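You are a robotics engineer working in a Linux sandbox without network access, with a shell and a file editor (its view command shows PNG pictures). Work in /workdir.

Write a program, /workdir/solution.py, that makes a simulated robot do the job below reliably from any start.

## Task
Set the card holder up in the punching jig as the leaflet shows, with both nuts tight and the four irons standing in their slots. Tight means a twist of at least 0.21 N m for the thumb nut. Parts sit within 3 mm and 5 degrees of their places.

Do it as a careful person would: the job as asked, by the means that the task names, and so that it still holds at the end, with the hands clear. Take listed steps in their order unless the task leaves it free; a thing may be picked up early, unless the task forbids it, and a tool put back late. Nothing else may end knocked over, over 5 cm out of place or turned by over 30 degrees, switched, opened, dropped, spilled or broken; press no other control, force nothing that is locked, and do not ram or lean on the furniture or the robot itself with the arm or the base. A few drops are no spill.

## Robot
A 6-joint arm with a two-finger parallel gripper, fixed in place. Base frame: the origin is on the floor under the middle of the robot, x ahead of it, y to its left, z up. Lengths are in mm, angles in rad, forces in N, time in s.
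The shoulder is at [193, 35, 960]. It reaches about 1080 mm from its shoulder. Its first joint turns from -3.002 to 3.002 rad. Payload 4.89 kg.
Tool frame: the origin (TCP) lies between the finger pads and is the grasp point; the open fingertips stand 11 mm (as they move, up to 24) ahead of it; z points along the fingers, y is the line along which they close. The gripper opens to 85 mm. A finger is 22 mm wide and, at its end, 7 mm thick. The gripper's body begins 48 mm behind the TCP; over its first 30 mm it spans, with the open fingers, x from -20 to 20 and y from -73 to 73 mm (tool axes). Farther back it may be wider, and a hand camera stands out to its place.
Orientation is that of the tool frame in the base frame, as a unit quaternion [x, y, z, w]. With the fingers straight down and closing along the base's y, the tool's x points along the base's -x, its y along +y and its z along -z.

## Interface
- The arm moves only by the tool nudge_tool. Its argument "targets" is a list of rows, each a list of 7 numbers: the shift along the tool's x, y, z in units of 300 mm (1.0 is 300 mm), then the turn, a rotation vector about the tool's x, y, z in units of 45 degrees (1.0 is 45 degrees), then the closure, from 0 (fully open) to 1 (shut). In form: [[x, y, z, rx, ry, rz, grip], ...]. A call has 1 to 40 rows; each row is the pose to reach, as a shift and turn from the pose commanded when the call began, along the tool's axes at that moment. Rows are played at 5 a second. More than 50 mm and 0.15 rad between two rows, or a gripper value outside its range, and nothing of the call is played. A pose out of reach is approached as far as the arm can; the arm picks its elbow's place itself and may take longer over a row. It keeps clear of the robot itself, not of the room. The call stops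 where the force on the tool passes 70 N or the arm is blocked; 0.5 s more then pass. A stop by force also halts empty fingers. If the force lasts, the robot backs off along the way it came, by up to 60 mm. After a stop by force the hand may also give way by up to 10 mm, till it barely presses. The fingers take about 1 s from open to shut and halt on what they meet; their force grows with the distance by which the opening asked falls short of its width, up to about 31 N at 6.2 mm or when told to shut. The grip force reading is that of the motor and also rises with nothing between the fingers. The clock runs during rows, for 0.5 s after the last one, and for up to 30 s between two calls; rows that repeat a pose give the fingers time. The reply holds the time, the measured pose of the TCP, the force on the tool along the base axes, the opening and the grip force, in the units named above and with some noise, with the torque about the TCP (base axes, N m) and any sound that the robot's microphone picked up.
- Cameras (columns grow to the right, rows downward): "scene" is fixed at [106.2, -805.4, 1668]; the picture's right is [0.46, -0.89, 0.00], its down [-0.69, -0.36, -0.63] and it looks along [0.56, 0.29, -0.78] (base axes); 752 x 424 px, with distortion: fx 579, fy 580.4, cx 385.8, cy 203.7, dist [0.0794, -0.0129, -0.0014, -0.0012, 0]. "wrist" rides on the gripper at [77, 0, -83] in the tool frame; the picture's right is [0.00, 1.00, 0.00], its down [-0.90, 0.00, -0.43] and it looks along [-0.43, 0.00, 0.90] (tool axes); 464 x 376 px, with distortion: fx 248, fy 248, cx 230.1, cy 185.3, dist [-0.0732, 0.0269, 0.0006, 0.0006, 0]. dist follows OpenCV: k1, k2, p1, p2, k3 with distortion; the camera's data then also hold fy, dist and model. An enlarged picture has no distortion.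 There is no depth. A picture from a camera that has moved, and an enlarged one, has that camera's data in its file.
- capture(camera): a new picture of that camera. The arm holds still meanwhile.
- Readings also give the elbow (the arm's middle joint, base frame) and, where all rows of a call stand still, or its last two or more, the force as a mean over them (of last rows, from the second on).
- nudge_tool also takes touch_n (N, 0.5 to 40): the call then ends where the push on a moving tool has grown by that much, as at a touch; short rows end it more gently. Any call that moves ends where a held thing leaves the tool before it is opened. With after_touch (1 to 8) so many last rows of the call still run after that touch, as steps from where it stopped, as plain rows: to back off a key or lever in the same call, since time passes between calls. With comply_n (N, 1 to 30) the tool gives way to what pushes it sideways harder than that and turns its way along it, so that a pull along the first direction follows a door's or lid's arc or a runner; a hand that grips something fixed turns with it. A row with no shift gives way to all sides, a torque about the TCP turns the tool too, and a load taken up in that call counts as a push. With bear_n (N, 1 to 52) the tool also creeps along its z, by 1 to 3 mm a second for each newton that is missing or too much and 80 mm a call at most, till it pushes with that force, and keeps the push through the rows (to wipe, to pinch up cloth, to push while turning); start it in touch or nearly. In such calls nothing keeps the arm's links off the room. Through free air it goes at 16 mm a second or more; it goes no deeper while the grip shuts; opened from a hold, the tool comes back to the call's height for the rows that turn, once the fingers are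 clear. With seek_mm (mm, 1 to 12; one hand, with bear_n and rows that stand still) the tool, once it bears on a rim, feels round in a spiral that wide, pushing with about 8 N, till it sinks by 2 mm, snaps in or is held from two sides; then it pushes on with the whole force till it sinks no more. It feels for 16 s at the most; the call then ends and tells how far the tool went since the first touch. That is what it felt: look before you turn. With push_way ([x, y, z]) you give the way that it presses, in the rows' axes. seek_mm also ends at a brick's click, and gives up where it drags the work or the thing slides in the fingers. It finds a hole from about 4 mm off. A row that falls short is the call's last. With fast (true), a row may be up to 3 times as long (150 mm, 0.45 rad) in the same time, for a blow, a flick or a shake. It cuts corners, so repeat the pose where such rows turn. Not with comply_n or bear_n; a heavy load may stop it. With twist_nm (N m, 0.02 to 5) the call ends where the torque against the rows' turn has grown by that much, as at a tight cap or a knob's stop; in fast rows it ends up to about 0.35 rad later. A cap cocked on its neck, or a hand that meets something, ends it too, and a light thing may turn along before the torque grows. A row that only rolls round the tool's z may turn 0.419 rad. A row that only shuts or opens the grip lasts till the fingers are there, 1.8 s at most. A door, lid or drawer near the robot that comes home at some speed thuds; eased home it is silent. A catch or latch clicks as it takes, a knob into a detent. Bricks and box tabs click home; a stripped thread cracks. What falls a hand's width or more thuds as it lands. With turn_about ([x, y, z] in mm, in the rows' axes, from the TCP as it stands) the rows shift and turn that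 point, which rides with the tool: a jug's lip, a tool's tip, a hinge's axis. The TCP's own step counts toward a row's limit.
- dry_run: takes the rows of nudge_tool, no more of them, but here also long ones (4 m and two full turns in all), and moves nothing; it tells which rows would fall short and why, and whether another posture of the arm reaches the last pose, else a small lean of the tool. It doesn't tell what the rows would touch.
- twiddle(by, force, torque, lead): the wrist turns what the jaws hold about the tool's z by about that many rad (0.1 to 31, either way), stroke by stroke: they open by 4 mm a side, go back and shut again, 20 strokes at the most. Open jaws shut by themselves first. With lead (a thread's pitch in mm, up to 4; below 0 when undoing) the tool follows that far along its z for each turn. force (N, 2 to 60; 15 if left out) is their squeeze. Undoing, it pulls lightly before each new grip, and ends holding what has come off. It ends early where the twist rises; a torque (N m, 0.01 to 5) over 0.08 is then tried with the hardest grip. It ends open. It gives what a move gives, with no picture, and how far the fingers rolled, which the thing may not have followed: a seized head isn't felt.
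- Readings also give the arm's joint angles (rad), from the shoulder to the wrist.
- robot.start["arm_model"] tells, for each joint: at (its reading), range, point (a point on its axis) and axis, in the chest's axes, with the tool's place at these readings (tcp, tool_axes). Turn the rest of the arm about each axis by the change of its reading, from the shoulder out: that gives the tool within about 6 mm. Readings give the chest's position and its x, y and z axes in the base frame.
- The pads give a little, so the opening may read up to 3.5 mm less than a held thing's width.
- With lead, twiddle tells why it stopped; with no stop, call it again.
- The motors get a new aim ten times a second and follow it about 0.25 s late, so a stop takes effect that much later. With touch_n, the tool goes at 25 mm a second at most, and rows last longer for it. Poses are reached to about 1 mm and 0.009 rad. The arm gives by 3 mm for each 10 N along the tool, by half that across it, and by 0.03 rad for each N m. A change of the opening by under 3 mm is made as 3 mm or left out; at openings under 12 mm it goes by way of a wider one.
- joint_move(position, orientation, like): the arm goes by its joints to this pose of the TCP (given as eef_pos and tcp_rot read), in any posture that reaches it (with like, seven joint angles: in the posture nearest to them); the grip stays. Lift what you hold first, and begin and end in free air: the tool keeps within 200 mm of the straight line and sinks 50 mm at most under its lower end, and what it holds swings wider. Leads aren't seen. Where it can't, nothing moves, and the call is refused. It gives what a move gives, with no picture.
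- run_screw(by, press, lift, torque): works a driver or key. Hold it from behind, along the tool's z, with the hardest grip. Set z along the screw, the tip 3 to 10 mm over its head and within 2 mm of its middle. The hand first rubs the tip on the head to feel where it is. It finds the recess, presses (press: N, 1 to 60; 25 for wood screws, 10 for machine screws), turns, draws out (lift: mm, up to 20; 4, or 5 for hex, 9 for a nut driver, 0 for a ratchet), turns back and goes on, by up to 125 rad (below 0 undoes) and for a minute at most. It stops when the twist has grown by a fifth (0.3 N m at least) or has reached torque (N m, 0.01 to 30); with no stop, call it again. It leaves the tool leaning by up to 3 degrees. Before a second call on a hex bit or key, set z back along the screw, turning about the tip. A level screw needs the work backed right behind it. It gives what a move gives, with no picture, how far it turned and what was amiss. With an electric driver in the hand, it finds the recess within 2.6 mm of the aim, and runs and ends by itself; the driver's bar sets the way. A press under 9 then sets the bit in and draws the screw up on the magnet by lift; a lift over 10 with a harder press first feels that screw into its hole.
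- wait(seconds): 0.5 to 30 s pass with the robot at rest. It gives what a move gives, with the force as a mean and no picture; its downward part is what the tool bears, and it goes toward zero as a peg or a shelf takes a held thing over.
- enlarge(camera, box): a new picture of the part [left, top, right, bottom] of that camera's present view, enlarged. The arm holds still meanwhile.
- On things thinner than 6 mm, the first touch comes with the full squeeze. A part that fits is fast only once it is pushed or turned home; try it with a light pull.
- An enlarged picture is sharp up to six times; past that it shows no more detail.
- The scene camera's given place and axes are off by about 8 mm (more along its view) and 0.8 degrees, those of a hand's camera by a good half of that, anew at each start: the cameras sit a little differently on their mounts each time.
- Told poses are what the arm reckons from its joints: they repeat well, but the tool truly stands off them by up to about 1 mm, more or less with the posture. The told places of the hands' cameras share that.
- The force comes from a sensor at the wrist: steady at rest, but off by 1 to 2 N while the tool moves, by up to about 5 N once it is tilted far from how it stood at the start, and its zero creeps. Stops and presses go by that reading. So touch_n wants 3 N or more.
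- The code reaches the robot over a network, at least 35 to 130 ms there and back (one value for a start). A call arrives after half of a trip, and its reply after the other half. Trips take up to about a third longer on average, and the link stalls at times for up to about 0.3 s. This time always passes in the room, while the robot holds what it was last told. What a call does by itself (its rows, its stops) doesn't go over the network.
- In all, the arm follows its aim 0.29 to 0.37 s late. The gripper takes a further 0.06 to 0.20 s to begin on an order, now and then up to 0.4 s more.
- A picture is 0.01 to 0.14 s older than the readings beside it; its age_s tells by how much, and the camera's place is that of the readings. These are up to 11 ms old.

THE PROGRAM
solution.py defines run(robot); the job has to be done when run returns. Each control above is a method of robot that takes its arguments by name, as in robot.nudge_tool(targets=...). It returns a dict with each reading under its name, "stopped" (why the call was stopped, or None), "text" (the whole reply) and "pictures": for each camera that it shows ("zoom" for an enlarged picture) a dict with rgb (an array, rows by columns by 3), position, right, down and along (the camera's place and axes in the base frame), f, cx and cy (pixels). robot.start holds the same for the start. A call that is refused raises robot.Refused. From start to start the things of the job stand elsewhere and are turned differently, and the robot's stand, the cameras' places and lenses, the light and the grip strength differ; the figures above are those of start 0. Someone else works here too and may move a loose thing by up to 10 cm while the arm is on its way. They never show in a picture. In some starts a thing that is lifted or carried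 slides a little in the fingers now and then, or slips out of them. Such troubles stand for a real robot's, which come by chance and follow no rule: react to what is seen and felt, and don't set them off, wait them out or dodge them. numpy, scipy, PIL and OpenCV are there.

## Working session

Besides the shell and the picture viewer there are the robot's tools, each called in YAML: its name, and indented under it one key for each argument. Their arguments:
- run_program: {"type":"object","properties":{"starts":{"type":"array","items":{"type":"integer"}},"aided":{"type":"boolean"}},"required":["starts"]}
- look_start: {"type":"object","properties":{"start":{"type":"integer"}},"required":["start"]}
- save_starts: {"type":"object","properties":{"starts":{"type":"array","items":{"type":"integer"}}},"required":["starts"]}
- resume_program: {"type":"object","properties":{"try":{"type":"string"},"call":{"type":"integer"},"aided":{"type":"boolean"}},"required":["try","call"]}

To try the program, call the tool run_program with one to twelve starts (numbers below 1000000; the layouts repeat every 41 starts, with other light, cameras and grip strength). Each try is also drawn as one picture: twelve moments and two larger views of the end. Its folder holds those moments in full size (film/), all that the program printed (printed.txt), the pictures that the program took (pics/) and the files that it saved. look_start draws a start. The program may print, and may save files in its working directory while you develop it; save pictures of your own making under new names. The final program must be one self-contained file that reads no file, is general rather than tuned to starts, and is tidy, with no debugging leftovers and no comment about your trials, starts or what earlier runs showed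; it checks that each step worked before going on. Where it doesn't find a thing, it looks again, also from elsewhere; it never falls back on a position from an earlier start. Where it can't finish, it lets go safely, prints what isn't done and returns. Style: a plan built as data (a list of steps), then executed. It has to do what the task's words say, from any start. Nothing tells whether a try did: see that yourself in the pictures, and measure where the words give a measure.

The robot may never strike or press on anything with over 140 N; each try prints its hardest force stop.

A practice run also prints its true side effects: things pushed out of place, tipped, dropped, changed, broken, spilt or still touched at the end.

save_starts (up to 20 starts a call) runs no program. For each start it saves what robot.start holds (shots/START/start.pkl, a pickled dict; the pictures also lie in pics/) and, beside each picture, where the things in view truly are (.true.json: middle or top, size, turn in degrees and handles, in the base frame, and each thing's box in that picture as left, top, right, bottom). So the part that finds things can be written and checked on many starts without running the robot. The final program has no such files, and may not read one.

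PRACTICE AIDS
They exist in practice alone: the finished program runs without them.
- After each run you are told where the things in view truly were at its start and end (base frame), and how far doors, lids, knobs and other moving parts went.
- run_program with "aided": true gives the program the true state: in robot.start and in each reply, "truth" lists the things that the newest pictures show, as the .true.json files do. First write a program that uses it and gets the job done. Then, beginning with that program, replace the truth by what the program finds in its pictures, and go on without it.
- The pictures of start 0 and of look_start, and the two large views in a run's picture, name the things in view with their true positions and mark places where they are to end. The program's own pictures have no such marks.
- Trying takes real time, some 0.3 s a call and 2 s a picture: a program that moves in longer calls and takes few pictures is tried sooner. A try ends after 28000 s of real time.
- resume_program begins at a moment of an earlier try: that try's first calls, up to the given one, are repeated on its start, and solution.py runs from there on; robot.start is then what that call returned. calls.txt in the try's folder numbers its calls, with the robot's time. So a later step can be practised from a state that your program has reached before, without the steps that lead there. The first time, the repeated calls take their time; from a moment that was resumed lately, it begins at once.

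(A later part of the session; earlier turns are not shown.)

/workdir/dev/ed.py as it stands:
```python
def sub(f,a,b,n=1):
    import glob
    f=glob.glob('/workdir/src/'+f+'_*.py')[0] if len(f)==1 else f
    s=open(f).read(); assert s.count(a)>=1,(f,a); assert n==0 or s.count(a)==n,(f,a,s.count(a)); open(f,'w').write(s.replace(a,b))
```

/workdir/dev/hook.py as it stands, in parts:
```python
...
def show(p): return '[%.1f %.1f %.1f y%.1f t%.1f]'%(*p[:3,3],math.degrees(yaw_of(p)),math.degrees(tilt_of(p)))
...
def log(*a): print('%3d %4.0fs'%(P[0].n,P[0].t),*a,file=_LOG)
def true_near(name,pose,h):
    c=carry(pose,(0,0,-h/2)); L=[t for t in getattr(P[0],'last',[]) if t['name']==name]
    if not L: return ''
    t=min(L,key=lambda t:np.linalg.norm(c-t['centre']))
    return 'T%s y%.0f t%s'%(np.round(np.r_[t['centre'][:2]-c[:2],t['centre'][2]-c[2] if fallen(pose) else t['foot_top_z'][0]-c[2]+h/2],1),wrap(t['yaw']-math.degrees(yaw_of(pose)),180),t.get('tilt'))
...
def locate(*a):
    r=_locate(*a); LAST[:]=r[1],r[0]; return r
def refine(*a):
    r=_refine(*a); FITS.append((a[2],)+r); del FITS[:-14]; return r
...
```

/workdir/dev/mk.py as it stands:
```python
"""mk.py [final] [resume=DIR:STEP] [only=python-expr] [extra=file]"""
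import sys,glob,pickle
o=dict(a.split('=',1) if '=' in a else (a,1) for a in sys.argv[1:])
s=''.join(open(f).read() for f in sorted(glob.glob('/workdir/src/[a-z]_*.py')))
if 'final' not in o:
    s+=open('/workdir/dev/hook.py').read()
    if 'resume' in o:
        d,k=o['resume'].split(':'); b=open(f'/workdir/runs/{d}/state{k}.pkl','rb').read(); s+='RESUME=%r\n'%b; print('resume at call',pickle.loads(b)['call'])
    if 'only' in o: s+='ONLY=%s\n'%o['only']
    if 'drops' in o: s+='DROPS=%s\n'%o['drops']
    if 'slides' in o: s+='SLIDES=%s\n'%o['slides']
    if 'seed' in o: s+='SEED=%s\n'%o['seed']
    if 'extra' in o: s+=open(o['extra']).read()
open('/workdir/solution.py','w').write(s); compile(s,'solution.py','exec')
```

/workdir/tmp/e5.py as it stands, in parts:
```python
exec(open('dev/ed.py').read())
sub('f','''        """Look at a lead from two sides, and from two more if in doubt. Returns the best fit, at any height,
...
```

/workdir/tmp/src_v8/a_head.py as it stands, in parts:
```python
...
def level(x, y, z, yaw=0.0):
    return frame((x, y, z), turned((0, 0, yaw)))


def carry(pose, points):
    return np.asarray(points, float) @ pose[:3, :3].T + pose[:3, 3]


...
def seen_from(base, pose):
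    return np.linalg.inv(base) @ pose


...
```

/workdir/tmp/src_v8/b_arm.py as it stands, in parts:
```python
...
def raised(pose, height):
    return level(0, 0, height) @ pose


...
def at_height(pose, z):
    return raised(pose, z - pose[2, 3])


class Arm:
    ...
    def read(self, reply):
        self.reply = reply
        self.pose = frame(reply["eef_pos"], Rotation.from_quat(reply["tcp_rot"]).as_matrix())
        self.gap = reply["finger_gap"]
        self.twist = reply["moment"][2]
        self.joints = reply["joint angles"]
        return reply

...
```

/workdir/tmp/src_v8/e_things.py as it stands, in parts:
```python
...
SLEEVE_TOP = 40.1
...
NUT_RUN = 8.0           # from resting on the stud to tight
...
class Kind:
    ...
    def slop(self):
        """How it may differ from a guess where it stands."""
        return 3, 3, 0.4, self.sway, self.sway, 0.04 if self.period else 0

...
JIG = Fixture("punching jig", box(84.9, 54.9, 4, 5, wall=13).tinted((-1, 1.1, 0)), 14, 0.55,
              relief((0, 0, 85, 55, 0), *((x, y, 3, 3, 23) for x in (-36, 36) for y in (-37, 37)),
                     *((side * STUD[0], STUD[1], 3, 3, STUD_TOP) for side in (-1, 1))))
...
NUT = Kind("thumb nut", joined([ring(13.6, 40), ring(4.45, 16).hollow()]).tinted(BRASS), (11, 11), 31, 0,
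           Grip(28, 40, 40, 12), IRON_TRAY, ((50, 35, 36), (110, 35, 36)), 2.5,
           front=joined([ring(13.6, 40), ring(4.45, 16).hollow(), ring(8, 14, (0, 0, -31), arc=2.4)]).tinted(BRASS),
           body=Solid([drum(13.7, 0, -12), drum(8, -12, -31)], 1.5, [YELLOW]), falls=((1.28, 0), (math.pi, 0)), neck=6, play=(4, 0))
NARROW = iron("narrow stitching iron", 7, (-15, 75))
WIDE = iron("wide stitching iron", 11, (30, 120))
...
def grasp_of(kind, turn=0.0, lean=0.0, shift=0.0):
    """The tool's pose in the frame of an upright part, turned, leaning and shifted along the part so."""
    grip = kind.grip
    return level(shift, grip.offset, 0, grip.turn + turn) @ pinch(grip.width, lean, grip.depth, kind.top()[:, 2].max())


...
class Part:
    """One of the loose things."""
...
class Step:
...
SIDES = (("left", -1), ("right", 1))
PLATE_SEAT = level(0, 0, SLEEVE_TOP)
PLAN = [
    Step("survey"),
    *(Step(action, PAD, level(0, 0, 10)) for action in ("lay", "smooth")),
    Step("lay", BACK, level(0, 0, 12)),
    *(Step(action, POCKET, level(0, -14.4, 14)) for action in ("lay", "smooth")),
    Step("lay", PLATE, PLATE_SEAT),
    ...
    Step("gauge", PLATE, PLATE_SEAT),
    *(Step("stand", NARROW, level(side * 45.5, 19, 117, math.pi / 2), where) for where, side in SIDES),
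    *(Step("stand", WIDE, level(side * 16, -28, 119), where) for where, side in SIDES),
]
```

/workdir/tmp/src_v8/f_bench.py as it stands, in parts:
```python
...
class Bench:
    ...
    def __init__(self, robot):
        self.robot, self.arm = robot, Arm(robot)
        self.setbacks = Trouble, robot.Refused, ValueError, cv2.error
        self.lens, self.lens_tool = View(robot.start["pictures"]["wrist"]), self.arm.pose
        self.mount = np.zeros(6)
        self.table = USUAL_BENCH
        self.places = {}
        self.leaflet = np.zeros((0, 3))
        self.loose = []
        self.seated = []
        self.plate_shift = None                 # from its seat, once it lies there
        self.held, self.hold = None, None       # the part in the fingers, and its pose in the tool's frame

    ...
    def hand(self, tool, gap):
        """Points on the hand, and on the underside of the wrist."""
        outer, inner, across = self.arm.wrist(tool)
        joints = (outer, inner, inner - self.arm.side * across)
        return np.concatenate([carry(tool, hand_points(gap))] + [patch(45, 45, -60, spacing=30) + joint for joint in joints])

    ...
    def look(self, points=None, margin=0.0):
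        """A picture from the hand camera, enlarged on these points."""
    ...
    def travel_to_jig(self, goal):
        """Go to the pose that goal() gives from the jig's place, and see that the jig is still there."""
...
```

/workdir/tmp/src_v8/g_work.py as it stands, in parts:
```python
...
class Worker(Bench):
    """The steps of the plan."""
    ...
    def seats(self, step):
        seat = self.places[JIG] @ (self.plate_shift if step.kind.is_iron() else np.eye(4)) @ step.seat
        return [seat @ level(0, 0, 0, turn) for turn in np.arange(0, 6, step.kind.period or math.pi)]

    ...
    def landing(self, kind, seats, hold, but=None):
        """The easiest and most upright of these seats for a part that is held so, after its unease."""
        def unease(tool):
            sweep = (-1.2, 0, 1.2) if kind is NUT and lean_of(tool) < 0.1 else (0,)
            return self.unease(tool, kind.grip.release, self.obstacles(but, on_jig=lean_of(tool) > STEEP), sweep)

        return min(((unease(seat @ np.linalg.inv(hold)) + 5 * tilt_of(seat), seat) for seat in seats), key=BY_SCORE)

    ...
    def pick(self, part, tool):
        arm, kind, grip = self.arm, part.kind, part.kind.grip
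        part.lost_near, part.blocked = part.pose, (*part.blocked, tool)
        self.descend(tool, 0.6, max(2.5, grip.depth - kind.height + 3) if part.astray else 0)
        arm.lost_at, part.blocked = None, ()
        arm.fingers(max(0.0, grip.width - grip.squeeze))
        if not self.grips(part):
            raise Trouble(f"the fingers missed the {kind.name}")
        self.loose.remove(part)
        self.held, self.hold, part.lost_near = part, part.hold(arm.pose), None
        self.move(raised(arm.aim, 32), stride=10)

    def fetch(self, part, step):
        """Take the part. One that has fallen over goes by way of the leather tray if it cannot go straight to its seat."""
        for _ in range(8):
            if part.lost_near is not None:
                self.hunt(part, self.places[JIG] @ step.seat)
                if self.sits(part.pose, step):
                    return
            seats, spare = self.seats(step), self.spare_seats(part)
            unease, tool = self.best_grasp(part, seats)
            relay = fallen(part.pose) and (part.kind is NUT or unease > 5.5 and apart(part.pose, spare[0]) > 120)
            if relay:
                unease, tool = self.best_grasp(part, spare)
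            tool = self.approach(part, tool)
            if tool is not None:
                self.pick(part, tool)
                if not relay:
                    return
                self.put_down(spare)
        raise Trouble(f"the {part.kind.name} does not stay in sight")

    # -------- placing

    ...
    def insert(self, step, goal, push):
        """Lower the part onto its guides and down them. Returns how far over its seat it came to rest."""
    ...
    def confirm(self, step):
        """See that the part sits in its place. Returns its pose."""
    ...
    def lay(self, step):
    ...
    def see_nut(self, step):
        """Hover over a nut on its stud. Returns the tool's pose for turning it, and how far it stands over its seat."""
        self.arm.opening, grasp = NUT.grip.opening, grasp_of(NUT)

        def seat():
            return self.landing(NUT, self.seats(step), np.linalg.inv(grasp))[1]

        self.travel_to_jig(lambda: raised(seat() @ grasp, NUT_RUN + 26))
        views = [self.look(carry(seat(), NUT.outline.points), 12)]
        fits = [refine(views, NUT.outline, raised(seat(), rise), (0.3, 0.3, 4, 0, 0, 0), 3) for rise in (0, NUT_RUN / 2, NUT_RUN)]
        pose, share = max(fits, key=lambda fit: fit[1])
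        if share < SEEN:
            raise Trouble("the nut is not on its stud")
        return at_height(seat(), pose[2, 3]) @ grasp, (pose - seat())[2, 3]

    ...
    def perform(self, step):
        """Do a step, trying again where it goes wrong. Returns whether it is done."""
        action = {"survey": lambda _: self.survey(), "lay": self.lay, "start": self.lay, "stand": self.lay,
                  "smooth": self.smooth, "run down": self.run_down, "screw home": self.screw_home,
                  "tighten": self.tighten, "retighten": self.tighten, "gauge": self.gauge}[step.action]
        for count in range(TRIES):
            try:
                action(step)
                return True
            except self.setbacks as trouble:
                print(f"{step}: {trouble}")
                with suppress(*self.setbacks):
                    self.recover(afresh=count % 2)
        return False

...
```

```bash
cd /workdir && for d in runs/051_* runs/052_* runs/060_*; do echo -n "$(basename $d): "; awk '/STEP 2[0-3] /{s=1} s&&/placed/{printf "%s ", $0}' $d/log.txt | sed 's/[0-9]* *[0-9]*s  placed//g; s/ y-\?[0-9.]* t/ t/g' | cut -c1-260; echo; done; awk '/STEP 20 /{s=1} s' runs/060_start351/log.txt | cut -c1-170 | head -60
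```

```text
051_start166:  [-0.4 -2.1 0.4 t1.4] 1.00 T[-1.8  1.6  0.1] t1  [-1.0 -1.9 0.5 t1.2] 1.00 T[-1.5  2.4  0.1] t1  [-0.5 1.6 0.2 t1.3] 0.90 T[-0.6  0.5 -0.9] t1  [-0.3 1.7 0.1 t4.4] 0.85 T[-0.1  0.3 -0.9] t1 

051_start170:  [-0.2 -3.5 0.1 t4.3] 1.00 T[-0.1 -0.6  0.2] t2  [-0.8 -2.3 0.4 t1.4] 1.00 T[-0.6  0.1  0.2] t1  [-0.6 1.8 0.0 t0.9] 0.69 T[ 1.2  0.5 -0.8] t1  [-0.5 1.4 0.0 t1.1] 1.00 T[ 1.2  1.1 -0.8] t1 

051_start175:  [-0.4 2.6 0.3 t2.5] 0.91 T[-1.1  0.7 -0.1] t2  [-0.4 1.7 0.2 t1.6] 1.00 T[-0.8  0.5 -0.1] t1  [0.4 1.7 0.1 t1.0] 0.85 T[-0.1  1.3 -1.1] t1  [0.1 2.8 0.0 t1.8] 0.95 T[ 0.2  1.4 -1.1] t2 

051_start179:  [-0.3 -3.2 -0.0 t4.2] 1.00 T[ 0.3 -1.5 -0.1] t2  [-0.7 -2.8 0.3 t2.1] 0.74 T[ 0.3 -1.2 -0.1] t2  [-0.4 1.6 0.2 t1.0] 1.00 T[ 1.  -1.1 -1.1] t1  [-0.3 2.0 0.2 t1.2] 1.00 T[ 1.3 -0.5 -1.1] t1 

051_start183:  [-0.0 -1.2 0.4 t1.3] 1.00 T[ 0.2 -0.1  1.2] t1  [0.5 -2.2 0.5 t1.6] 1.00 T[ 0.7 -0.7  1.2] t2  [-0.5 2.8 0.1 t2.1] 1.00 T[ 1.1 -0.2  0.2] t2  [-0.5 1.6 -0.1 t2.7] 0.96 T[ 0.8 -0.   0.2] t1 

051_start186:  [-0.1 3.5 0.0 t4.2] 0.95 T[-0.9  2.3  0. ] t2  [-0.1 1.8 0.1 t3.5] 1.00 T[-0.7  0.9  0. ] t1  [-0.1 1.1 0.2 t0.7] 1.00 T[-0.5  0.  -1. ] t1  [1.3 -3.7 0.2 t2.5] 0.89 T[-2.6  0.6 -1. ] t2 

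051_start190:  [-0.2 1.7 -0.0 t2.6] 1.00 T[ 0.3 -0.5  0. ] t1  [0.4 0.9 0.3 t1.3] 1.00 T[ 0.1 -0.5  0. ] t1  [0.0 -1.7 -0.1 t1.2] 0.91 T[ 1.7 -0.7 -1. ] t1  [0.5 -2.2 -0.1 t1.4] 0.95 T[ 1.6 -0.3 -1. ] t1 

051_start192:  [-0.6 2.8 0.0 t2.7] 0.96 T[-2.4  0.5  0. ] t2  [-1.0 2.2 0.1 t1.8] 0.89 T[-2.9 -0.7  0. ] t1  [0.1 2.3 0.1 t1.7] 0.77 T[-2.4  0.8 -1. ] t2  [0.2 -3.5 0.1 t1.8] 0.95 T[-1.9 -2.2 -1. ] t2 

052_start206:  [0.4 2.0 0.1 t3.6] 1.00 T[ 1.   1.6 -0.4] t1  [0.0 2.7 0.3 t1.8] 1.00 T[ 1.4  0.  -1.4] t2  [0.2 1.5 0.1 t1.0] 0.95 T[ 1.4  0.  -1.4] t1 

052_start209:  [-0.9 -2.5 0.2 t2.1] 0.97 T[1.1 0.4 0. ] t2  [-0.2 2.6 0.2 t1.4] 0.77 T[ 0.6  2.1 -1. ] t2  [-0.2 1.7 0.2 t0.8] 1.00 T[-0.1  1.9 -1. ] t1 

052_start213:  [-0.3 -3.4 -0.0 t3.5] 0.95 T[2.1 0.2 0.3] t2  [-0.0 -2.3 0.1 t1.2] 0.82 T[ 1.  -1.  -0.7] t2  [0.4 -2.5 0.0 t1.5] 0.98 T[ 0.4 -0.6 -0.7] t2 

052_start217:  [0.3 -2.8 0.4 t2.1] 1.00 T[-0.1 -1.   0. ] t2  [0.4 -1.7 0.2 t3.1] 1.00 T[-0.4 -1.4  0. ] t1  [-0.9 1.8 0.1 t1.1] 1.00 T[ 0.6  1.1 -1. ] t1  [-0.7 1.7 -0.1 t3.0] 1.00 T[ 0.7  0.6 -1. ] t1 

052_start221:  [0.4 -3.5 0.4 t2.4] 1.00 T[ 0.8 -0.9  0. ] t2  [0.3 -2.1 0.2 t2.9] 1.00 T[ 0.3 -0.2  0. ] t2  [-0.1 -3.6 -0.1 t2.6] 0.91 T[-0.4 -0.9 -1. ] t2  [-0.3 -2.7 -0.0 t1.8] 1.00 T[-0.8 -0.4 -1. ] t2 

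052_start228:  [-0.3 2.4 0.5 t1.7] 1.00 T[ 0.4 -1.   0.2] t1  [-0.6 3.5 0.1 t4.4] 0.93 T[0.7 0.1 0.2] t3  [0.0 1.2 -0.0 t0.9] 0.93 T[-0.1 -0.5 -0.8] t1  [0.2 0.9 -0.2 t0.7] 0.95 T[-0.8 -0.5 -0.8] t1 

060_start330:  [-0.2 2.6 0.4 t1.6] 1.00 T[-0.2 -0.1  0.2] t2  [-0.5 2.1 0.5 t1.3] 1.00 T[-0.1  0.5  0.2] t1  [0.7 0.9 0.2 t0.7] 0.91 T[-1.4 -1.2 -0.8] t1 

060_start334:  [0.2 3.0 0.2 t1.9] 0.95 T[ 1.2  0.9 -0.3] t2  [0.2 1.4 0.2 t1.1] 1.00 T[ 0.8  0.5 -0.3] t1  [-1.0 2.6 -0.0 t1.5] 0.68 T[ 0.8 -0.4 -1.3] t2  [0.1 2.1 0.1 t1.3] 1.00 T[ 1.2 -1.3 -1.3] t1 

060_start339:  [-0.6 2.2 0.3 t1.7] 0.87 T[-1.2 -0.9  0.4] t2  [-0.8 1.2 0.1 t1.2] 0.93 T[-0.6 -0.5  0.4] t1  [0.1 -4.4 0.4 t0.1] 0.74 T[ 0.8 -1.5 -0.6] t3  [1.0 0.9 -0.2 t0.7] 0.93 T[ 1.   0.5 -0.6] t1 

060_start343:  [0.8 1.3 0.3 t2.6] 1.00 T[0.1 1.2 0.1] t1  [0.5 2.0 0.2 t2.9] 1.00 T[-0.2  0.9  0.1] t1  [0.2 -1.9 0.1 t1.2] 0.96 T[-1.1  0.3 -0.9] t1  [0.7 -1.6 0.1 t1.1] 1.00 T[-1.1  0.2 -0.9] t1 

060_start351:  [-0.1 -1.3 0.5 t1.2] 1.00 T[-0.6  0.  -0.1] t1  [-0.3 -2.3 0.5 t1.7] 1.00 T[-1.3  0.4 -0.1] t1  [-0.2 2.1 0.0 t1.5] 0.90 T[-0.3 -0.9 -1.1] t1  [-0.4 1.1 -0.3 t0.6] 1.00 T[-0.3 -0.7 -1.1] t1 

060_start356:  [-0.8 0.7 0.0 t3.5] 0.78 T[ 0.6 -1.7  0.5] t1  [-0.5 0.9 0.0 t3.1] 1.00 T[ 0.5 -0.7  0.5] t1  [2.8 2.1 0.1 t1.3] 0.97 T[ 1.8 -0.3  0.5] t1 

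596 1170s STEP 20 stand the left narrow stitching iron (real 1336s)
599 1174s  found [633.0 -561.6 860.3 y-93.6 t0.0] 0.98 T[ 0.  -1.4 -0.3] y1 t1
609 1191s  held  steady 0.96 drop -0.1 ahead -1.5 best 0.96 gap 8.0 T[-0.4  0.3 -0.3] y-0 t0
613 1194s  held  steady 0.79 drop -0.1 ahead 0.4 best 0.79 gap 8.0 T[-0.6 -0.8 -0.7] y-0 t0
618 1206s  insert short 0.2 [ 0.2 -0.2] [0.5, -1.0, 3.4]
619 1208s  lean [3.1, -1.5, 3.4] [ 1.  -0.2  2.2]
622 1211s  placed [-0.1 -1.3 0.5 y-0.1 t1.2] 1.00 T[-0.6  0.  -0.1] y-0 t1
622 1211s STEP 21 stand the right narrow stitching iron (real 1382s)
625 1216s  found [627.3 -651.5 860.4 y-93.4 t0.0] 0.94 T[ 0.7 -1.5 -0.4] y0 t1
635 1234s  held  steady 0.94 drop -0.0 ahead -0.4 best 0.94 gap 8.0 T[-0.4 -0.3 -0.7] y-0 t0
639 1238s  held  steady 0.71 drop -0.1 ahead -0.0 best 0.71 gap 8.0 T[-0.3 -0.7 -0.9] y-0 t0
650 1254s   settle 9 [ 0.06 -0.05]
651 1260s  insert short 0.2 [-0.   0.4] [1.4, -1.5, 0.1]
652 1261s  lean [3.9, -2.6, -1.0] [ 1.  -0.3  0.1]
655 1264s  placed [-0.3 -2.3 0.5 y-0.2 t1.7] 1.00 T[-1.3  0.4 -0.1] y-0 t1
655 1264s DROP at row 26
655 1264s STEP 22 stand the left wide stitching iron (real 1436s)
658 1269s  found [629.5 -608.4 860.1 y-93.4 t0.0] 1.00 T[ 0.5  0.4 -0.1] y0 t1
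664 1284s    STOP nudge_tool INJECTED: the held thing left the tool [847.0, -292.0, 1011.7]
664 1284s    SOUND heard: thud
664 1284s PRINT stand the left wide stitching iron: the arm stopped: INJECTED: the held thing left the tool
672 1292s  study [846.5 -293.9 883.1 y156.5 t0.0] -> no [843.8 -306.4 890.9 y154.2 t10.5] margin -0.30 T[-87.  -54.4 -39.8] y-12 t67
678 1296s  leads
684 1302s  leads 767,-368,t90 606,-548,t90 609,-517,t90
692 1312s  study [803.3 -329.3 762.1 y-43.3 t90.0] -> OK [791.0 -330.5 794.5 y-37.4 t65.3] margin 0.13 T[ 0.7  0.7 -1.6] y-1 t67
692 1312s  grasp unease 17.6 lean 0.15 wrist -1.6
692 1312s  grasp unease 12.3 lean 0.30 wrist -1.7
696 1324s  found [791.0 -330.5 794.5 y-37.4 t65.3] 1.00 T[ 0.7  0.7 -1.6] y-1 t67
709 1353s  put down [755.4 198.8 762.5 y173.2 t89.9]
715 1360s  study [755.4 198.8 762.5 y173.2 t89.9] -> OK [755.9 197.4 759.4 y173.8 t88.2] margin 0.09 T[-1.3  0.7  1.2] y-1 t90
715 1360s  grasp unease 4.5 lean 0.75 wrist -1.1
717 1369s  found [755.9 197.4 759.4 y173.8 t88.2] 1.00 T[-1.3  0.7  1.2] y-1 t90
728 1391s  held SLID steady 0.69 drop 0.9 ahead 0.9 best 0.41 gap 8.0 T[0.3 1.4 1.4] y2 t2
732 1394s  held SLID steady 0.66 drop 0.2 ahead 0.1 best 0.35 gap 8.0 T[0.5 1.3 2.2] y1 t2
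735 1400s  insert short 23.2 [0.2 0. ] [0.2, 1.3, 1.4]
739 1403s  held SLID steady 0.74 drop 0.1 ahead 0.0 best 0.48 gap 8.0 T[0.2 1.3 2. ] y1 t2
743 1407s  held SLID steady 0.69 drop 0.1 ahead -0.1 best 0.36 gap 8.0 T[0.6 2.  1.8] y1 t2
746 1415s  insert short -2.8 [ 0.  -0.4] [0.4, 1.6, 0.3]
747 1417s  lean [1.3, 3.8, 0.7] [ 0.5  0.1 -0. ]
752 1426s  placed [-0.2 2.1 0.0 y-0.5 t1.5] 0.90 T[-0.3 -0.9 -1.1] y-0 t1
752 1426s STEP 23 stand the right wide stitching iron (real 1583s)
752 1426s  grasp unease 1.7 lean 0.12 wrist 0.6
755 1431s  found [623.6 -697.6 860.5 y-93.5 t0.0] 1.00 T[ 0.4 -0.4 -0.5] y1 t1
765 1449s  held  steady 0.74 drop 0.0 ahead -0.3 best 0.74 gap 8.0 T[-0.3 -0.1 -0.5] y-0 t0
769 1455s  held  steady 0.86 drop -0.0 ahead 0.2 best 0.86 gap 8.0 T[-0.   0.  -0.5] y-0 t0
777 1471s  insert short -0.3 [-0.6  0.2] [0.5, -1.4, 3.2]
778 1473s  lean [1.2, 1.7, 2.8] [-0.   1.   1.9]
781 1477s  placed [-0.4 1.1 -0.3 y-0.4 t0.6] 1.00 T[-0.3 -0.7 -1.1] y-0 t1
782 1479s END real 1635s
```

```bash
cd /workdir && cat dev/off.py dev/z14.py; ls runs/061_start411/pics | tail -60 | tr '\n' ' '; ls dev | tr '\n' ' '
```

```text
exec(open('/workdir/dev/lib2.py').read())
class FakeRobot:
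    class Refused(Exception): pass
def worker(run,k):
    st=state(run,k); r=FakeRobot()
    s0=pickle.load(open(sorted(glob.glob('/workdir/shots/*/start.pkl'))[0],'rb'))
    s0['arm_model']=st['model']; r.start=s0
    s=Worker(r)
    s.mount,s.table,s.leaflet=st['mount'],st['table'],st['leaflet']; s.plate_shift=st['shift']
    s.places={f:st['places'][f.name] for f in (JIG,LEATHER_TRAY,IRON_TRAY)}; s.loose=[Part(KINDS[i],*p) for i,*p in st['loose']]; s.seated=[PLAN[i] for i in st['seated']]
    return s
exec(open('/workdir/dev/lib2.py').read())
ims=[]
for a in sys.argv[1:]:
    run,c,n=a.split(':'); z=zooms(run); cs=[k for k in z if k<=int(c)][-int(n):]
    ims+=[cv2.resize(bgr(pic(run,k),run[-3:]+':%d'%k),(464,376)) for k in cs]
while len(ims)%4: ims.append(ims[0]*0)
cv2.imwrite('tmp/z1.png',np.vstack([np.hstack(ims[i:i+4]) for i in range(0,len(ims),4)]))
644_zoom.json 644_zoom.png 646_zoom.json 646_zoom.png 656_zoom.json 656_zoom.png 657_zoom.json 657_zoom.png 660_zoom.json 660_zoom.png 661_zoom.json 661_zoom.png 676_zoom.json 676_zoom.png 677_zoom.json 677_zoom.png 678_zoom.json 678_zoom.png 679_zoom.json 679_zoom.png 683_zoom.json 683_zoom.png 686_zoom.json 686_zoom.png 689_zoom.json 689_zoom.png 698_zoom.json 698_zoom.png 699_zoom.json 699_zoom.png 703_zoom.json 703_zoom.png 704_zoom.json 704_zoom.png 715_zoom.json 715_zoom.png 718_zoom.json 718_zoom.png 726_zoom.json 726_zoom.png 727_zoom.json 727_zoom.png 730_zoom.json 730_zoom.png 731_zoom.json 731_zoom.png 738_zoom.json 738_zoom.png 742_zoom.json 742_zoom.png 752_zoom.json 752_zoom.png 753_zoom.json 753_zoom.png 756_zoom.json 756_zoom.png 757_zoom.json 757_zoom.png 769_zoom.json 769_zoom.png e1.py e2.py e3.py e4.py e5.py ed.py ends.py g1.py g2.py g3.py g4.py geo.py hook.py lib.py lib2.py mk.py mont.py moved.py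 off.py p1.py p2.py p3.py p4.py p5.py p6.py q1.py q2.py q3.py q4.py s1.py s2.py s3.py s4.py s5.py sum.py sum2.py t1.py t2.py t3.py t4.py t5.py t6.py t7.py t8.py u1.py v1.py v2.py v3.py v4.py v5.py w1.py w10.py w11.py w2.py w3.py w4.py w5.py w6.py w7.py w8.py w9.py x1.py x2.py x3.py x4.py x5.py x_lost.py x_nut.py x_short.py y1.py y2.py y3.py y4.py y5.py y6.py y7.py z1.py z10.py z11.py z12.py z13.py z14.py z15.py z2.py z3.py z4.py z5.py z6.py z7.py z8.py z9.py 
```

```bash
cd /workdir && cp -r src tmp/src_v8b && python3 - <<'E'
exec(open('dev/ed.py').read())
sub('f','''        self.seated = []
''','''        self.seated = {}                        # the part that each step has put in the jig
''')
sub('g','''        self.loose.remove(part)
        self.seated.append(step)

''','''        self.loose.remove(part)
        self.seated[step] = part

    def hover(self, step, height):
        """Hold the open fingers so far over their grasp of a part in the jig. Returns the part's seat, turned to suit the hand."""
        self.arm.opening, grasp = step.kind.grip.opening, grasp_of(step.kind)

        def seat():
            return self.landing(step.kind, self.seats(step), np.linalg.inv(grasp))[1]

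        self.travel_to_jig(lambda: raised(seat() @ grasp, height))
        return seat()

    def check(self, step):
        """See that an iron has stayed upright in its slot. One that has not is stood anew."""
        for stood in [each for each in self.seated if each.seat is step.seat]:
            self.hover(step, step.kind.grip.depth + 32)
            with suppress(Trouble):
                return self.confirm(step)
            part = self.seated.pop(stood)
            part.lost_near = part.pose
            self.loose.insert(0, part)
        return self.lay(step)

''')
sub('g','''        self.arm.opening, grasp = NUT.grip.opening, grasp_of(NUT)

        def seat():
            return self.landing(NUT, self.seats(step), np.linalg.inv(grasp))[1]

        self.travel_to_jig(lambda: raised(seat() @ grasp, NUT_RUN + 26))
        views = [self.look(carry(seat(), NUT.outline.points), 12)]
        fits = [refine(views, NUT.outline, raised(seat(), rise), (0.3, 0.3, 4, 0, 0, 0), 3) for rise in (0, NUT_RUN / 2, NUT_RUN)]
''','''        seat = self.hover(step, NUT_RUN + 26)
        views = [self.look(carry(seat, NUT.outline.points), 12)]
        fits = [refine(views, NUT.outline, raised(seat, rise), (0.3, 0.3, 4, 0, 0, 0), 3) for rise in (0, NUT_RUN / 2, NUT_RUN)]
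''')
sub('g','''        return at_height(seat(), pose[2, 3]) @ grasp, (pose - seat())[2, 3]''','''        return at_height(seat, pose[2, 3]) @ grasp_of(NUT), (pose - seat)[2, 3]''')
sub('g','''"retighten": self.tighten, "gauge": self.gauge}''','''"retighten": self.tighten, "gauge": self.gauge, "check": self.check}''')
sub('e','''PLATE_SEAT = level(0, 0, SLEEVE_TOP)
''','''PLATE_SEAT = level(0, 0, SLEEVE_TOP)
SLOTS = [*((NARROW, level(side * 45.5, 19, 117, math.pi / 2), where) for where, side in SIDES),
         *((WIDE, level(side * 16, -28, 119), where) for where, side in SIDES)]
''')
sub('e','''    *(Step("stand", NARROW, level(side * 45.5, 19, 117, math.pi / 2), where) for where, side in SIDES),
    *(Step("stand", WIDE, level(side * 16, -28, 119), where) for where, side in SIDES),
''','''    *(Step(action, *slot) for action in ("stand", "check") for slot in SLOTS),
''')
s=open('dev/hook.py').read()
s=s.replace("s.seated=[PLAN[i] for i in st['seated']]","s.seated={PLAN[i]:Part(PLAN[i].kind,np.eye(4),s.places[JIG]@PLAN[i].seat) for i in st['seated']}")
open('dev/hook.py','w').write(s)
s=open('dev/off.py').read()
s=s.replace("s.seated=[PLAN[i] for i in st['seated']]","s.seated={PLAN[i]:None for i in st['seated']}")
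open('dev/off.py','w').write(s)
open('dev/x_creep.py','w').write('''
_withdraw=Worker.withdraw
def measure(s,tag):
    for step in PLAN[-4:]:
        s.hover(step,58); seat=s.places[JIG]@step.seat
        view=s.look(carry(seat,step.kind.outline.points),8); pose,share=locate([view],step.kind.outline,seat,step.kind.slop(),10,0)
        log(' MEAS',tag,show(seen_from(seat,pose)),'%.2f'%share,true_near(step.kind.name,seat,105))
def withdraw(s):
    if len(s.seated)==12:
        for _ in range(8): s.robot.wait(seconds=30)
        measure(s,'late')
    _withdraw(s)
Worker.withdraw=withdraw
_sits=Worker.sits
def sits(s,pose,step):
    r=_sits(s,pose,step)
    if not r: log(' SITS no',show(seen_from(s.places[JIG]@step.seat,pose)),'%.2f'%LAST[0],true_near(step.kind.name,s.places[JIG]@step.seat,step.kind.height))
    return r
Worker.sits=sits
''')
E
grep -n "seated" src/*.py; python3 dev/mk.py extra=dev/x_creep.py; python3 dev/z14.py 061_start411:660:4 061_start411:686:4 2>&1 | tail -3; grep -c . runs/061_start411/calls.txt
```

```text
src/f_bench.py:33:        self.seated = {}                        # the part that each step has put in the jig
src/f_bench.py:45:            tops += [carry(jig @ step.seat, step.kind.top()) for step in self.seated]
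src/f_bench.py:53:                 + [(step.kind, self.places[JIG] @ step.seat) for step in self.seated]]
src/f_bench.py:321:        others += [self.places[JIG] @ step.seat for step in self.seated if step.kind is part.kind]
src/g_work.py:241:        seated = self.landing(self.held.kind, seats, self.hold)[1] @ np.linalg.inv(self.hold)
src/g_work.py:242:        for goal in (moved_by(seated, ahead, aside) for _, ahead, aside in PROBES[1:]):
src/g_work.py:283:        self.seated[step] = part
src/g_work.py:297:        for stood in [each for each in self.seated if each.seat is step.seat]:
src/g_work.py:301:            part = self.seated.pop(stood)
  File "<string>", line 30, in pic
  File "<string>", line 28, in state
FileNotFoundError: [Errno 2] No such file or directory: '/workdir/runs/061_start411/state1.pkl'
715
```

run_program:
  starts: [452,464,453,457,460,466,471,477]
  aided: true

```text
start 452: the program ran to its end; ended at 1419 s after 609 calls; force stops 0; side effects: none; picture: runs/062_start452/film.png
truly, at the start (base frame, mm): punching jig middle [670.0, -310.0, 775.0], turned -90.0 degrees; punching pad middle [638.0, 118.0, 760.0], turned -88.0 degrees; tan back panel middle [637.0, -7.0, 764.0], turned -92.0 degrees; brown pocket panel middle [637.0, -132.0, 764.0], turned -87.0 degrees; clear guide plate middle [611.0, -510.0, 779.0], turned -89.0 degrees; fibre washer middle [536.0, -466.0, 765.0], turned -89.0 degrees; fibre washer middle [536.0, -516.0, 765.0], turned -89.0 degrees; narrow stitching iron middle [534.0, -656.0, 807.0], turned -89.0 degrees; narrow stitching iron middle [533.0, -566.0, 807.0], turned -89.0 degrees; wide stitching iron middle [534.0, -701.0, 807.0], turned -89.0 degrees; wide stitching iron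 middle [533.0, -611.0, 807.0], turned -89.0 degrees; thumb nut middle [617.0, -630.0, 770.0], turned -89.0 degrees; thumb nut middle [618.0, -690.0, 770.0], turned -89.0 degrees; leather tray middle [637.0, -7.0, 756.0], turned -90.0 degrees; iron tray middle [582.0, -580.0, 765.0], turned -89.0 degrees
truly, at the end (base frame, mm): punching jig middle [670.0, -310.0, 775.0], turned -90.0 degrees; punching pad middle [670.0, -310.0, 769.0], turned -90.0 degrees; tan back panel middle [671.0, -310.0, 775.0], turned -90.0 degrees; brown pocket panel middle [656.0, -310.0, 777.0], turned -90.0 degrees; clear guide plate middle [670.0, -310.0, 798.0], turned -90.0 degrees; fibre washer middle [655.0, -365.0, 785.0], turned -30.0 degrees; narrow stitching iron middle [690.0, -356.0, 828.0], turned 0.0 degrees; narrow stitching iron middle [689.0, -265.0, 828.0], turned 0.0 degrees; wide stitching iron middle [641.0, -326.0, 830.0], turned -90.0 degrees; wide stitching iron middle [641.0, -294.0, 830.0], turned -90.0 degrees; thumb nut middle [656.0, -255.0, 803.0], turned -25.0 degrees; thumb nut middle [656.0, -365.0, 803.0], turned -23.0 degrees; iron tray middle [577.0, -581.0, 765.0], turned -90.0 degrees; tape backing scrap middle [938.0, -401.0, 750.0], its own corners [[922.0, -399.0, 750.0], [923.0, -408.0, 750.0], [952.0, -403.0, 750.0], [950.0, -396.0, 750.0]], 100% lying open; leather tray middle [637.0, -7.0, 756.0], turned -90.0 degrees; pencil middle [974.0, -388.0, 754.0], turned -176.0 degrees

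start 464: the program ran to its end; ended at 1399 s after 586 calls; force stops 0; side effects: none; picture: runs/062_start464/film.png
truly, at the start (base frame, mm): punching jig middle [720.0, -260.0, 775.0], turned -90.0 degrees; punching pad middle [613.0, 175.0, 760.0], turned -79.0 degrees; tan back panel middle [634.0, 52.0, 764.0], turned -83.0 degrees; brown pocket panel middle [654.0, -72.0, 764.0], turned -78.0 degrees; clear guide plate middle [662.0, -451.0, 779.0], turned -93.0 degrees; fibre washer middle [590.0, -401.0, 765.0], turned -93.0 degrees; fibre washer middle [587.0, -451.0, 765.0], turned -93.0 degrees; narrow stitching iron middle [575.0, -591.0, 807.0], turned -93.0 degrees; narrow stitching iron middle [580.0, -501.0, 807.0], turned -93.0 degrees; wide stitching iron middle [572.0, -636.0, 807.0], turned -93.0 degrees; wide stitching iron middle [577.0, -546.0, 807.0], turned -93.0 degrees; thumb nut middle [660.0, -571.0, 770.0], turned -93.0 degrees; thumb nut middle [657.0, -631.0, 770.0], turned -93.0 degrees; leather tray middle [634.0, 52.0, 756.0], turned -81.0 degrees
truly, at the end (base frame, mm): punching jig middle [720.0, -260.0, 775.0], turned -90.0 degrees; punching pad middle [720.0, -260.0, 769.0], turned -90.0 degrees; tan back panel middle [720.0, -260.0, 775.0], turned -90.0 degrees; brown pocket panel middle [705.0, -260.0, 777.0], turned -90.0 degrees; clear guide plate middle [720.0, -261.0, 798.0], turned -90.0 degrees; fibre washer middle [705.0, -315.0, 785.0], turned -29.0 degrees; narrow stitching iron middle [739.0, -305.0, 828.0], turned 0.0 degrees; narrow stitching iron middle [739.0, -214.0, 828.0], turned 0.0 degrees; wide stitching iron middle [692.0, -277.0, 830.0], turned -90.0 degrees;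 wide stitching iron middle [693.0, -245.0, 830.0], turned -90.0 degrees; thumb nut middle [706.0, -206.0, 803.0], turned -23.0 degrees; thumb nut middle [706.0, -315.0, 803.0], turned 8.0 degrees; iron tray middle [628.0, -519.0, 765.0], turned -93.0 degrees; tape backing scrap middle [988.0, -351.0, 750.0], its own corners [[971.0, -350.0, 750.0], [973.0, -358.0, 750.0], [1002.0, -353.0, 750.0], [1000.0, -346.0, 750.0]], 100% lying open; pencil middle [1024.0, -338.0, 754.0], turned -176.0 degrees; leather tray middle [634.0, 52.0, 756.0], turned -81.0 degrees

start 453: the program ran to its end; ended at 1616 s after 739 calls; force stops 0; side effects: none; picture: runs/062_start453/film.png
truly, at the start (base frame, mm): punching jig middle [630.0, -244.0, 775.0], turned -172.0 degrees; punching pad middle [606.0, 163.0, 760.0], turned -96.0 degrees; tan back panel middle [589.0, 39.0, 764.0], turned -100.0 degrees; brown pocket panel middle [572.0, -85.0, 764.0], turned -95.0 degrees; clear guide plate middle [610.0, -473.0, 779.0], turned -91.0 degrees; fibre washer middle [536.0, -426.0, 765.0], turned -91.0 degrees; fibre washer middle [535.0, -476.0, 765.0], turned -91.0 degrees; narrow stitching iron middle [529.0, -616.0, 807.0], turned -91.0 degrees; narrow stitching iron middle [530.0, -526.0, 807.0], turned -91.0 degrees; wide stitching iron middle [528.0, -661.0, 807.0], turned -91.0 degrees; wide stitching iron middle [529.0, -571.0, 807.0], turned -91.0 degrees; thumb nut middle [613.0, -593.0, 770.0], turned -91.0 degrees; thumb nut middle [612.0, -653.0, 770.0], turned -91.0 degrees
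truly, at the end (base frame, mm): punching jig middle [630.0, -244.0, 775.0], turned -173.0 degrees; punching pad middle [630.0, -244.0, 769.0], turned -173.0 degrees; tan back panel middle [630.0, -244.0, 775.0], turned 7.0 degrees; brown pocket panel middle [628.0, -230.0, 777.0], turned -173.0 degrees; clear guide plate middle [630.0, -245.0, 798.0], turned -172.0 degrees; fibre washer middle [682.0, -223.0, 785.0], turned -112.0 degrees; narrow stitching iron middle [589.0, -270.0, 828.0], turned -82.0 degrees; narrow stitching iron middle [679.0, -258.0, 828.0], turned -82.0 degrees; wide stitching iron middle [611.0, -218.0, 830.0], turned 8.0 degrees; wide stitching iron middle [643.0, -213.0, 830.0], turned 8.0 degrees; thumb nut middle [683.0, -223.0, 803.0], turned -106.0 degrees; thumb nut middle [574.0, -237.0, 803.0], turned -90.0 degrees; leather tray middle [589.0, 39.0, 756.0], turned -98.0 degrees; iron tray middle [582.0, -542.0, 765.0], turned -91.0 degrees; leather card holder middle [956.0, -132.0, 751.0], turned -69.0 degrees
smooth the brown pocket panel: the brown pocket panel does not lie flat
stand the left wide stitching iron: the wide stitching iron does not sit in its place

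start 457: the program ran to its end; ended at 1386 s after 591 calls; force stops 0; side effects: none; picture: runs/062_start457/film.png
truly, at the start (base frame, mm): punching jig middle [676.0, -224.0, 775.0], turned -99.0 degrees; punching pad middle [518.0, 205.0, 760.0], turned -87.0 degrees; tan back panel middle [520.0, 80.0, 764.0], turned -91.0 degrees; brown pocket panel middle [523.0, -45.0, 764.0], turned -86.0 degrees; clear guide plate middle [552.0, -411.0, 779.0], turned -89.0 degrees; fibre washer middle [476.0, -368.0, 765.0], turned -89.0 degrees; fibre washer middle [477.0, -418.0, 765.0], turned -89.0 degrees; narrow stitching iron middle [477.0, -558.0, 807.0], turned -89.0 degrees; narrow stitching iron middle [474.0, -468.0, 807.0], turned -89.0 degrees; wide stitching iron middle [478.0, -603.0, 807.0], turned -89.0 degrees; wide stitching iron middle [475.0, -513.0, 807.0], turned -89.0 degrees; thumb nut middle [560.0, -531.0, 770.0], turned -89.0 degrees; thumb nut middle [562.0, -591.0, 770.0], turned -89.0 degrees; iron tray middle [524.0, -482.0, 765.0], turned -89.0 degrees; punching leaflet middle [725.0, -607.0, 883.0], turned -102.0 degrees
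truly, at the end (base frame, mm): punching jig middle [676.0, -224.0, 775.0], turned -99.0 degrees; punching pad middle [676.0, -223.0, 769.0], turned 81.0 degrees; tan back panel middle [676.0, -224.0, 775.0], turned -99.0 degrees; brown pocket panel middle [661.0, -221.0, 777.0], turned -99.0 degrees; clear guide plate middle [676.0, -223.0, 798.0], turned -99.0 degrees; fibre washer middle [653.0, -275.0, 785.0], turned -38.0 degrees; narrow stitching iron middle [687.0, -272.0, 828.0], turned -9.0 degrees; narrow stitching iron middle [702.0, -182.0, 828.0], turned -9.0 degrees; wide stitching iron middle [646.0, -235.0, 830.0], turned -99.0 degrees; wide stitching iron middle [651.0, -204.0, 830.0], turned -99.0 degrees; thumb nut middle [671.0, -168.0, 803.0], turned -31.0 degrees; thumb nut middle [653.0, -275.0, 803.0], turned 22.0 degrees; tape backing scrap middle [888.0, -301.0, 750.0], its own corners [[872.0, -299.0, 750.0], [873.0, -308.0, 750.0], [902.0, -303.0, 750.0], [900.0, -296.0, 750.0]], 100% lying open; pencil middle [924.0, -288.0, 754.0], turned -176.0 degrees; iron tray middle [520.0, -482.0, 765.0], turned -89.0 degrees; mallet middle [881.0, -396.0, 757.0], turned -177.0 degrees

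start 460: the program ran to its end; ended at 1398 s after 623 calls; force stops 0; side effects: none; picture: runs/062_start460/film.png
truly, at the start (base frame, mm): punching jig middle [770.0, -310.0, 775.0], turned -90.0 degrees; punching pad middle [711.0, 136.0, 760.0], turned -80.0 degrees; tan back panel middle [728.0, 12.0, 764.0], turned -84.0 degrees; brown pocket panel middle [745.0, -112.0, 764.0], turned -79.0 degrees; clear guide plate middle [706.0, -491.0, 779.0], turned -89.0 degrees; fibre washer middle [630.0, -447.0, 765.0], turned -89.0 degrees; fibre washer middle [631.0, -497.0, 765.0], turned -89.0 degrees; narrow stitching iron middle [628.0, -637.0, 807.0], turned -89.0 degrees; narrow stitching iron middle [627.0, -547.0, 807.0], turned -89.0 degrees; wide stitching iron middle [629.0, -682.0, 807.0], turned -89.0 degrees; wide stitching iron middle [628.0, -592.0, 807.0], turned -89.0 degrees; thumb nut middle [712.0, -611.0, 770.0], turned -89.0 degrees; thumb nut middle [713.0, -671.0, 770.0], turned -89.0 degrees; leather tray middle [728.0, 12.0, 756.0], turned -82.0 degrees
truly, at the end (base frame, mm): punching jig middle [770.0, -310.0, 775.0], turned -90.0 degrees; punching pad middle [771.0, -310.0, 769.0], turned -90.0 degrees; tan back panel middle [770.0, -310.0, 775.0], turned -90.0 degrees; brown pocket panel middle [755.0, -310.0, 777.0], turned -90.0 degrees; clear guide plate middle [770.0, -311.0, 798.0], turned -90.0 degrees; fibre washer middle [755.0, -365.0, 785.0], turned -30.0 degrees; narrow stitching iron middle [789.0, -355.0, 828.0], turned 0.0 degrees; narrow stitching iron middle [789.0, -264.0, 828.0], turned 0.0 degrees; wide stitching iron middle [743.0, -327.0, 830.0], turned -90.0 degrees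; wide stitching iron middle [743.0, -295.0, 830.0], turned -90.0 degrees; thumb nut middle [756.0, -255.0, 803.0], turned -26.0 degrees; thumb nut middle [756.0, -364.0, 803.0], turned 7.0 degrees; iron tray middle [676.0, -562.0, 765.0], turned -89.0 degrees; tape backing scrap middle [1038.0, -401.0, 750.0], its own corners [[1022.0, -399.0, 750.0], [1023.0, -408.0, 750.0], [1052.0, -403.0, 750.0], [1050.0, -396.0, 750.0]], 100% lying open; pencil middle [1074.0, -388.0, 754.0], turned -176.0 degrees; leather tray middle [728.0, 12.0, 756.0], turned -82.0 degrees

start 466: the program ran to its end; ended at 1423 s after 621 calls; force stops 0; side effects: none; picture: runs/062_start466/film.png
truly, at the start (base frame, mm): punching jig middle [670.0, -260.0, 775.0], turned -90.0 degrees; punching pad middle [596.0, 164.0, 760.0], turned -92.0 degrees; tan back panel middle [588.0, 39.0, 764.0], turned -96.0 degrees; brown pocket panel middle [580.0, -85.0, 764.0], turned -91.0 degrees; clear guide plate middle [605.0, -453.0, 779.0], turned -88.0 degrees; fibre washer middle [528.0, -411.0, 765.0], turned -88.0 degrees; fibre washer middle [530.0, -461.0, 765.0], turned -88.0 degrees; narrow stitching iron middle [532.0, -601.0, 807.0], turned -88.0 degrees; narrow stitching iron middle [528.0, -511.0, 807.0], turned -88.0 degrees; wide stitching iron middle [534.0, -646.0, 807.0], turned -88.0 degrees; wide stitching iron middle [530.0, -556.0, 807.0], turned -88.0 degrees; thumb nut middle [615.0, -573.0, 770.0], turned -88.0 degrees; thumb nut middle [618.0, -633.0, 770.0], turned -88.0 degrees
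truly, at the end (base frame, mm): punching jig middle [670.0, -260.0, 775.0], turned -90.0 degrees; punching pad middle [671.0, -260.0, 769.0], turned 90.0 degrees; tan back panel middle [671.0, -260.0, 775.0], turned -90.0 degrees; brown pocket panel middle [656.0, -260.0, 777.0], turned -90.0 degrees; clear guide plate middle [670.0, -260.0, 798.0], turned -90.0 degrees; fibre washer middle [655.0, -315.0, 785.0], turned -29.0 degrees; narrow stitching iron middle [689.0, -305.0, 828.0], turned 0.0 degrees; narrow stitching iron middle [689.0, -214.0, 828.0], turned 0.0 degrees; wide stitching iron middle [643.0, -277.0, 830.0], turned -90.0 degrees; wide stitching iron middle [643.0, -245.0, 830.0], turned -90.0 degrees; thumb nut middle [656.0, -205.0, 803.0], turned -25.0 degrees; thumb nut middle [656.0, -315.0, 803.0], turned -10.0 degrees; iron tray middle [576.0, -524.0, 765.0], turned -88.0 degrees; tape backing scrap middle [938.0, -351.0, 750.0], its own corners [[922.0, -349.0, 750.0], [923.0, -358.0, 750.0], [952.0, -353.0, 750.0], [950.0, -346.0, 750.0]], 100% lying open; leather tray middle [588.0, 39.0, 756.0], turned -94.0 degrees; pencil middle [974.0, -338.0, 754.0], turned -176.0 degrees

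start 471: the program ran to its end; ended at 1421 s after 578 calls; force stops 0; side effects: none; picture: runs/062_start471/film.png
truly, at the start (base frame, mm): punching jig middle [771.0, -258.0, 775.0], turned 10.0 degrees; punching pad middle [696.0, 215.0, 760.0], turned -88.0 degrees; tan back panel middle [696.0, 90.0, 764.0], turned -92.0 degrees; brown pocket panel middle [697.0, -35.0, 764.0], turned -87.0 degrees; clear guide plate middle [655.0, -473.0, 779.0], turned -92.0 degrees; fibre washer middle [582.0, -426.0, 765.0], turned -92.0 degrees; fibre washer middle [580.0, -476.0, 765.0], turned -92.0 degrees; narrow stitching iron middle [572.0, -616.0, 807.0], turned -92.0 degrees; narrow stitching iron middle [575.0, -526.0, 807.0], turned -92.0 degrees; wide stitching iron middle [571.0, -661.0, 807.0], turned -92.0 degrees; wide stitching iron middle [573.0, -571.0, 807.0], turned -92.0 degrees; thumb nut middle [657.0, -593.0, 770.0], turned -92.0 degrees; thumb nut middle [655.0, -653.0, 770.0], turned -92.0 degrees; iron tray middle [623.0, -542.0, 765.0], turned -92.0 degrees
truly, at the end (base frame, mm): punching jig middle [771.0, -258.0, 775.0], turned 10.0 degrees; punching pad middle [771.0, -258.0, 769.0], turned -170.0 degrees; tan back panel middle [771.0, -258.0, 775.0], turned 10.0 degrees; brown pocket panel middle [773.0, -273.0, 777.0], turned 10.0 degrees; clear guide plate middle [771.0, -259.0, 798.0], turned 10.0 degrees; fibre washer middle [827.0, -262.0, 785.0], turned -109.0 degrees; narrow stitching iron middle [812.0, -232.0, 828.0], turned -80.0 degrees; narrow stitching iron middle [722.0, -249.0, 828.0], turned -80.0 degrees; wide stitching iron middle [792.0, -282.0, 830.0], turned 10.0 degrees; wide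 stitching iron middle [761.0, -288.0, 830.0], turned 10.0 degrees; thumb nut middle [720.0, -281.0, 803.0], turned -105.0 degrees; thumb nut middle [827.0, -263.0, 803.0], turned -87.0 degrees; tape backing scrap middle [988.0, -351.0, 750.0], its own corners [[972.0, -349.0, 750.0], [973.0, -358.0, 750.0], [1002.0, -353.0, 750.0], [1000.0, -346.0, 750.0]], 100% lying open; pencil middle [1024.0, -338.0, 754.0], turned -176.0 degrees; mallet middle [981.0, -446.0, 757.0], turned -177.0 degrees; leather card holder middle [1006.0, -132.0, 751.0], turned -69.0 degrees

start 477: the program ran to its end; ended at 1661 s after 723 calls; force stops 0; side effects: none; picture: runs/062_start477/film.png
truly, at the start (base frame, mm): punching jig middle [632.0, 282.0, 775.0], turned 54.0 degrees; punching pad middle [249.0, 622.0, 760.0], turned -34.0 degrees; tan back panel middle [351.0, 549.0, 764.0], turned -38.0 degrees; brown pocket panel middle [452.0, 475.0, 764.0], turned -33.0 degrees; clear guide plate middle [721.0, 136.0, 779.0], turned -46.0 degrees; fibre washer middle [636.0, 117.0, 765.0], turned -46.0 degrees; fibre washer middle [670.0, 81.0, 765.0], turned -46.0 degrees; narrow stitching iron middle [764.0, -23.0, 807.0], turned -46.0 degrees; narrow stitching iron middle [702.0, 42.0, 807.0], turned -46.0 degrees; wide stitching iron middle [795.0, -56.0, 807.0], turned -46.0 degrees; wide stitching iron middle [733.0, 9.0, 807.0], turned -46.0 degrees; thumb nut middle [807.0, 53.0, 770.0], turned -46.0 degrees; thumb nut middle [849.0, 10.0, 770.0], turned -46.0 degrees
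truly, at the end (base frame, mm): punching jig middle [632.0, 282.0, 775.0], turned 54.0 degrees; punching pad middle [632.0, 282.0, 769.0], turned -126.0 degrees; tan back panel middle [632.0, 282.0, 775.0], turned 53.0 degrees; brown pocket panel middle [644.0, 273.0, 777.0], turned 54.0 degrees; clear guide plate middle [633.0, 282.0, 798.0], turned 54.0 degrees; fibre washer middle [676.0, 318.0, 785.0], turned -65.0 degrees; narrow stitching iron middle [644.0, 329.0, 828.0], turned -36.0 degrees; narrow stitching iron middle [590.0, 255.0, 828.0], turned -36.0 degrees; wide stitching iron middle [664.0, 279.0, 830.0], turned 54.0 degrees; wide stitching iron middle [645.0, 253.0, 830.0], turned 54.0 degrees; thumb nut middle [611.0, 229.0, 803.0], turned -61.0 degrees; thumb nut middle [676.0, 317.0, 803.0], turned -61.0 degrees; iron tray middle [745.0, 62.0, 765.0], turned -47.0 degrees; tape backing scrap middle [876.0, 450.0, 750.0], its own corners [[863.0, 440.0, 750.0], [870.0, 436.0, 750.0], [887.0, 459.0, 750.0], [881.0, 463.0, 750.0]], 100% lying open; punching leaflet middle [977.0, 119.0, 883.0], turned -57.0 degrees; pencil middle [892.0, 486.0, 754.0], turned -131.0 degrees
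lay the brown pocket panel: the arm stopped: stopped in row 6: the held thing left the tool; the commanded pose is now the measured one
```

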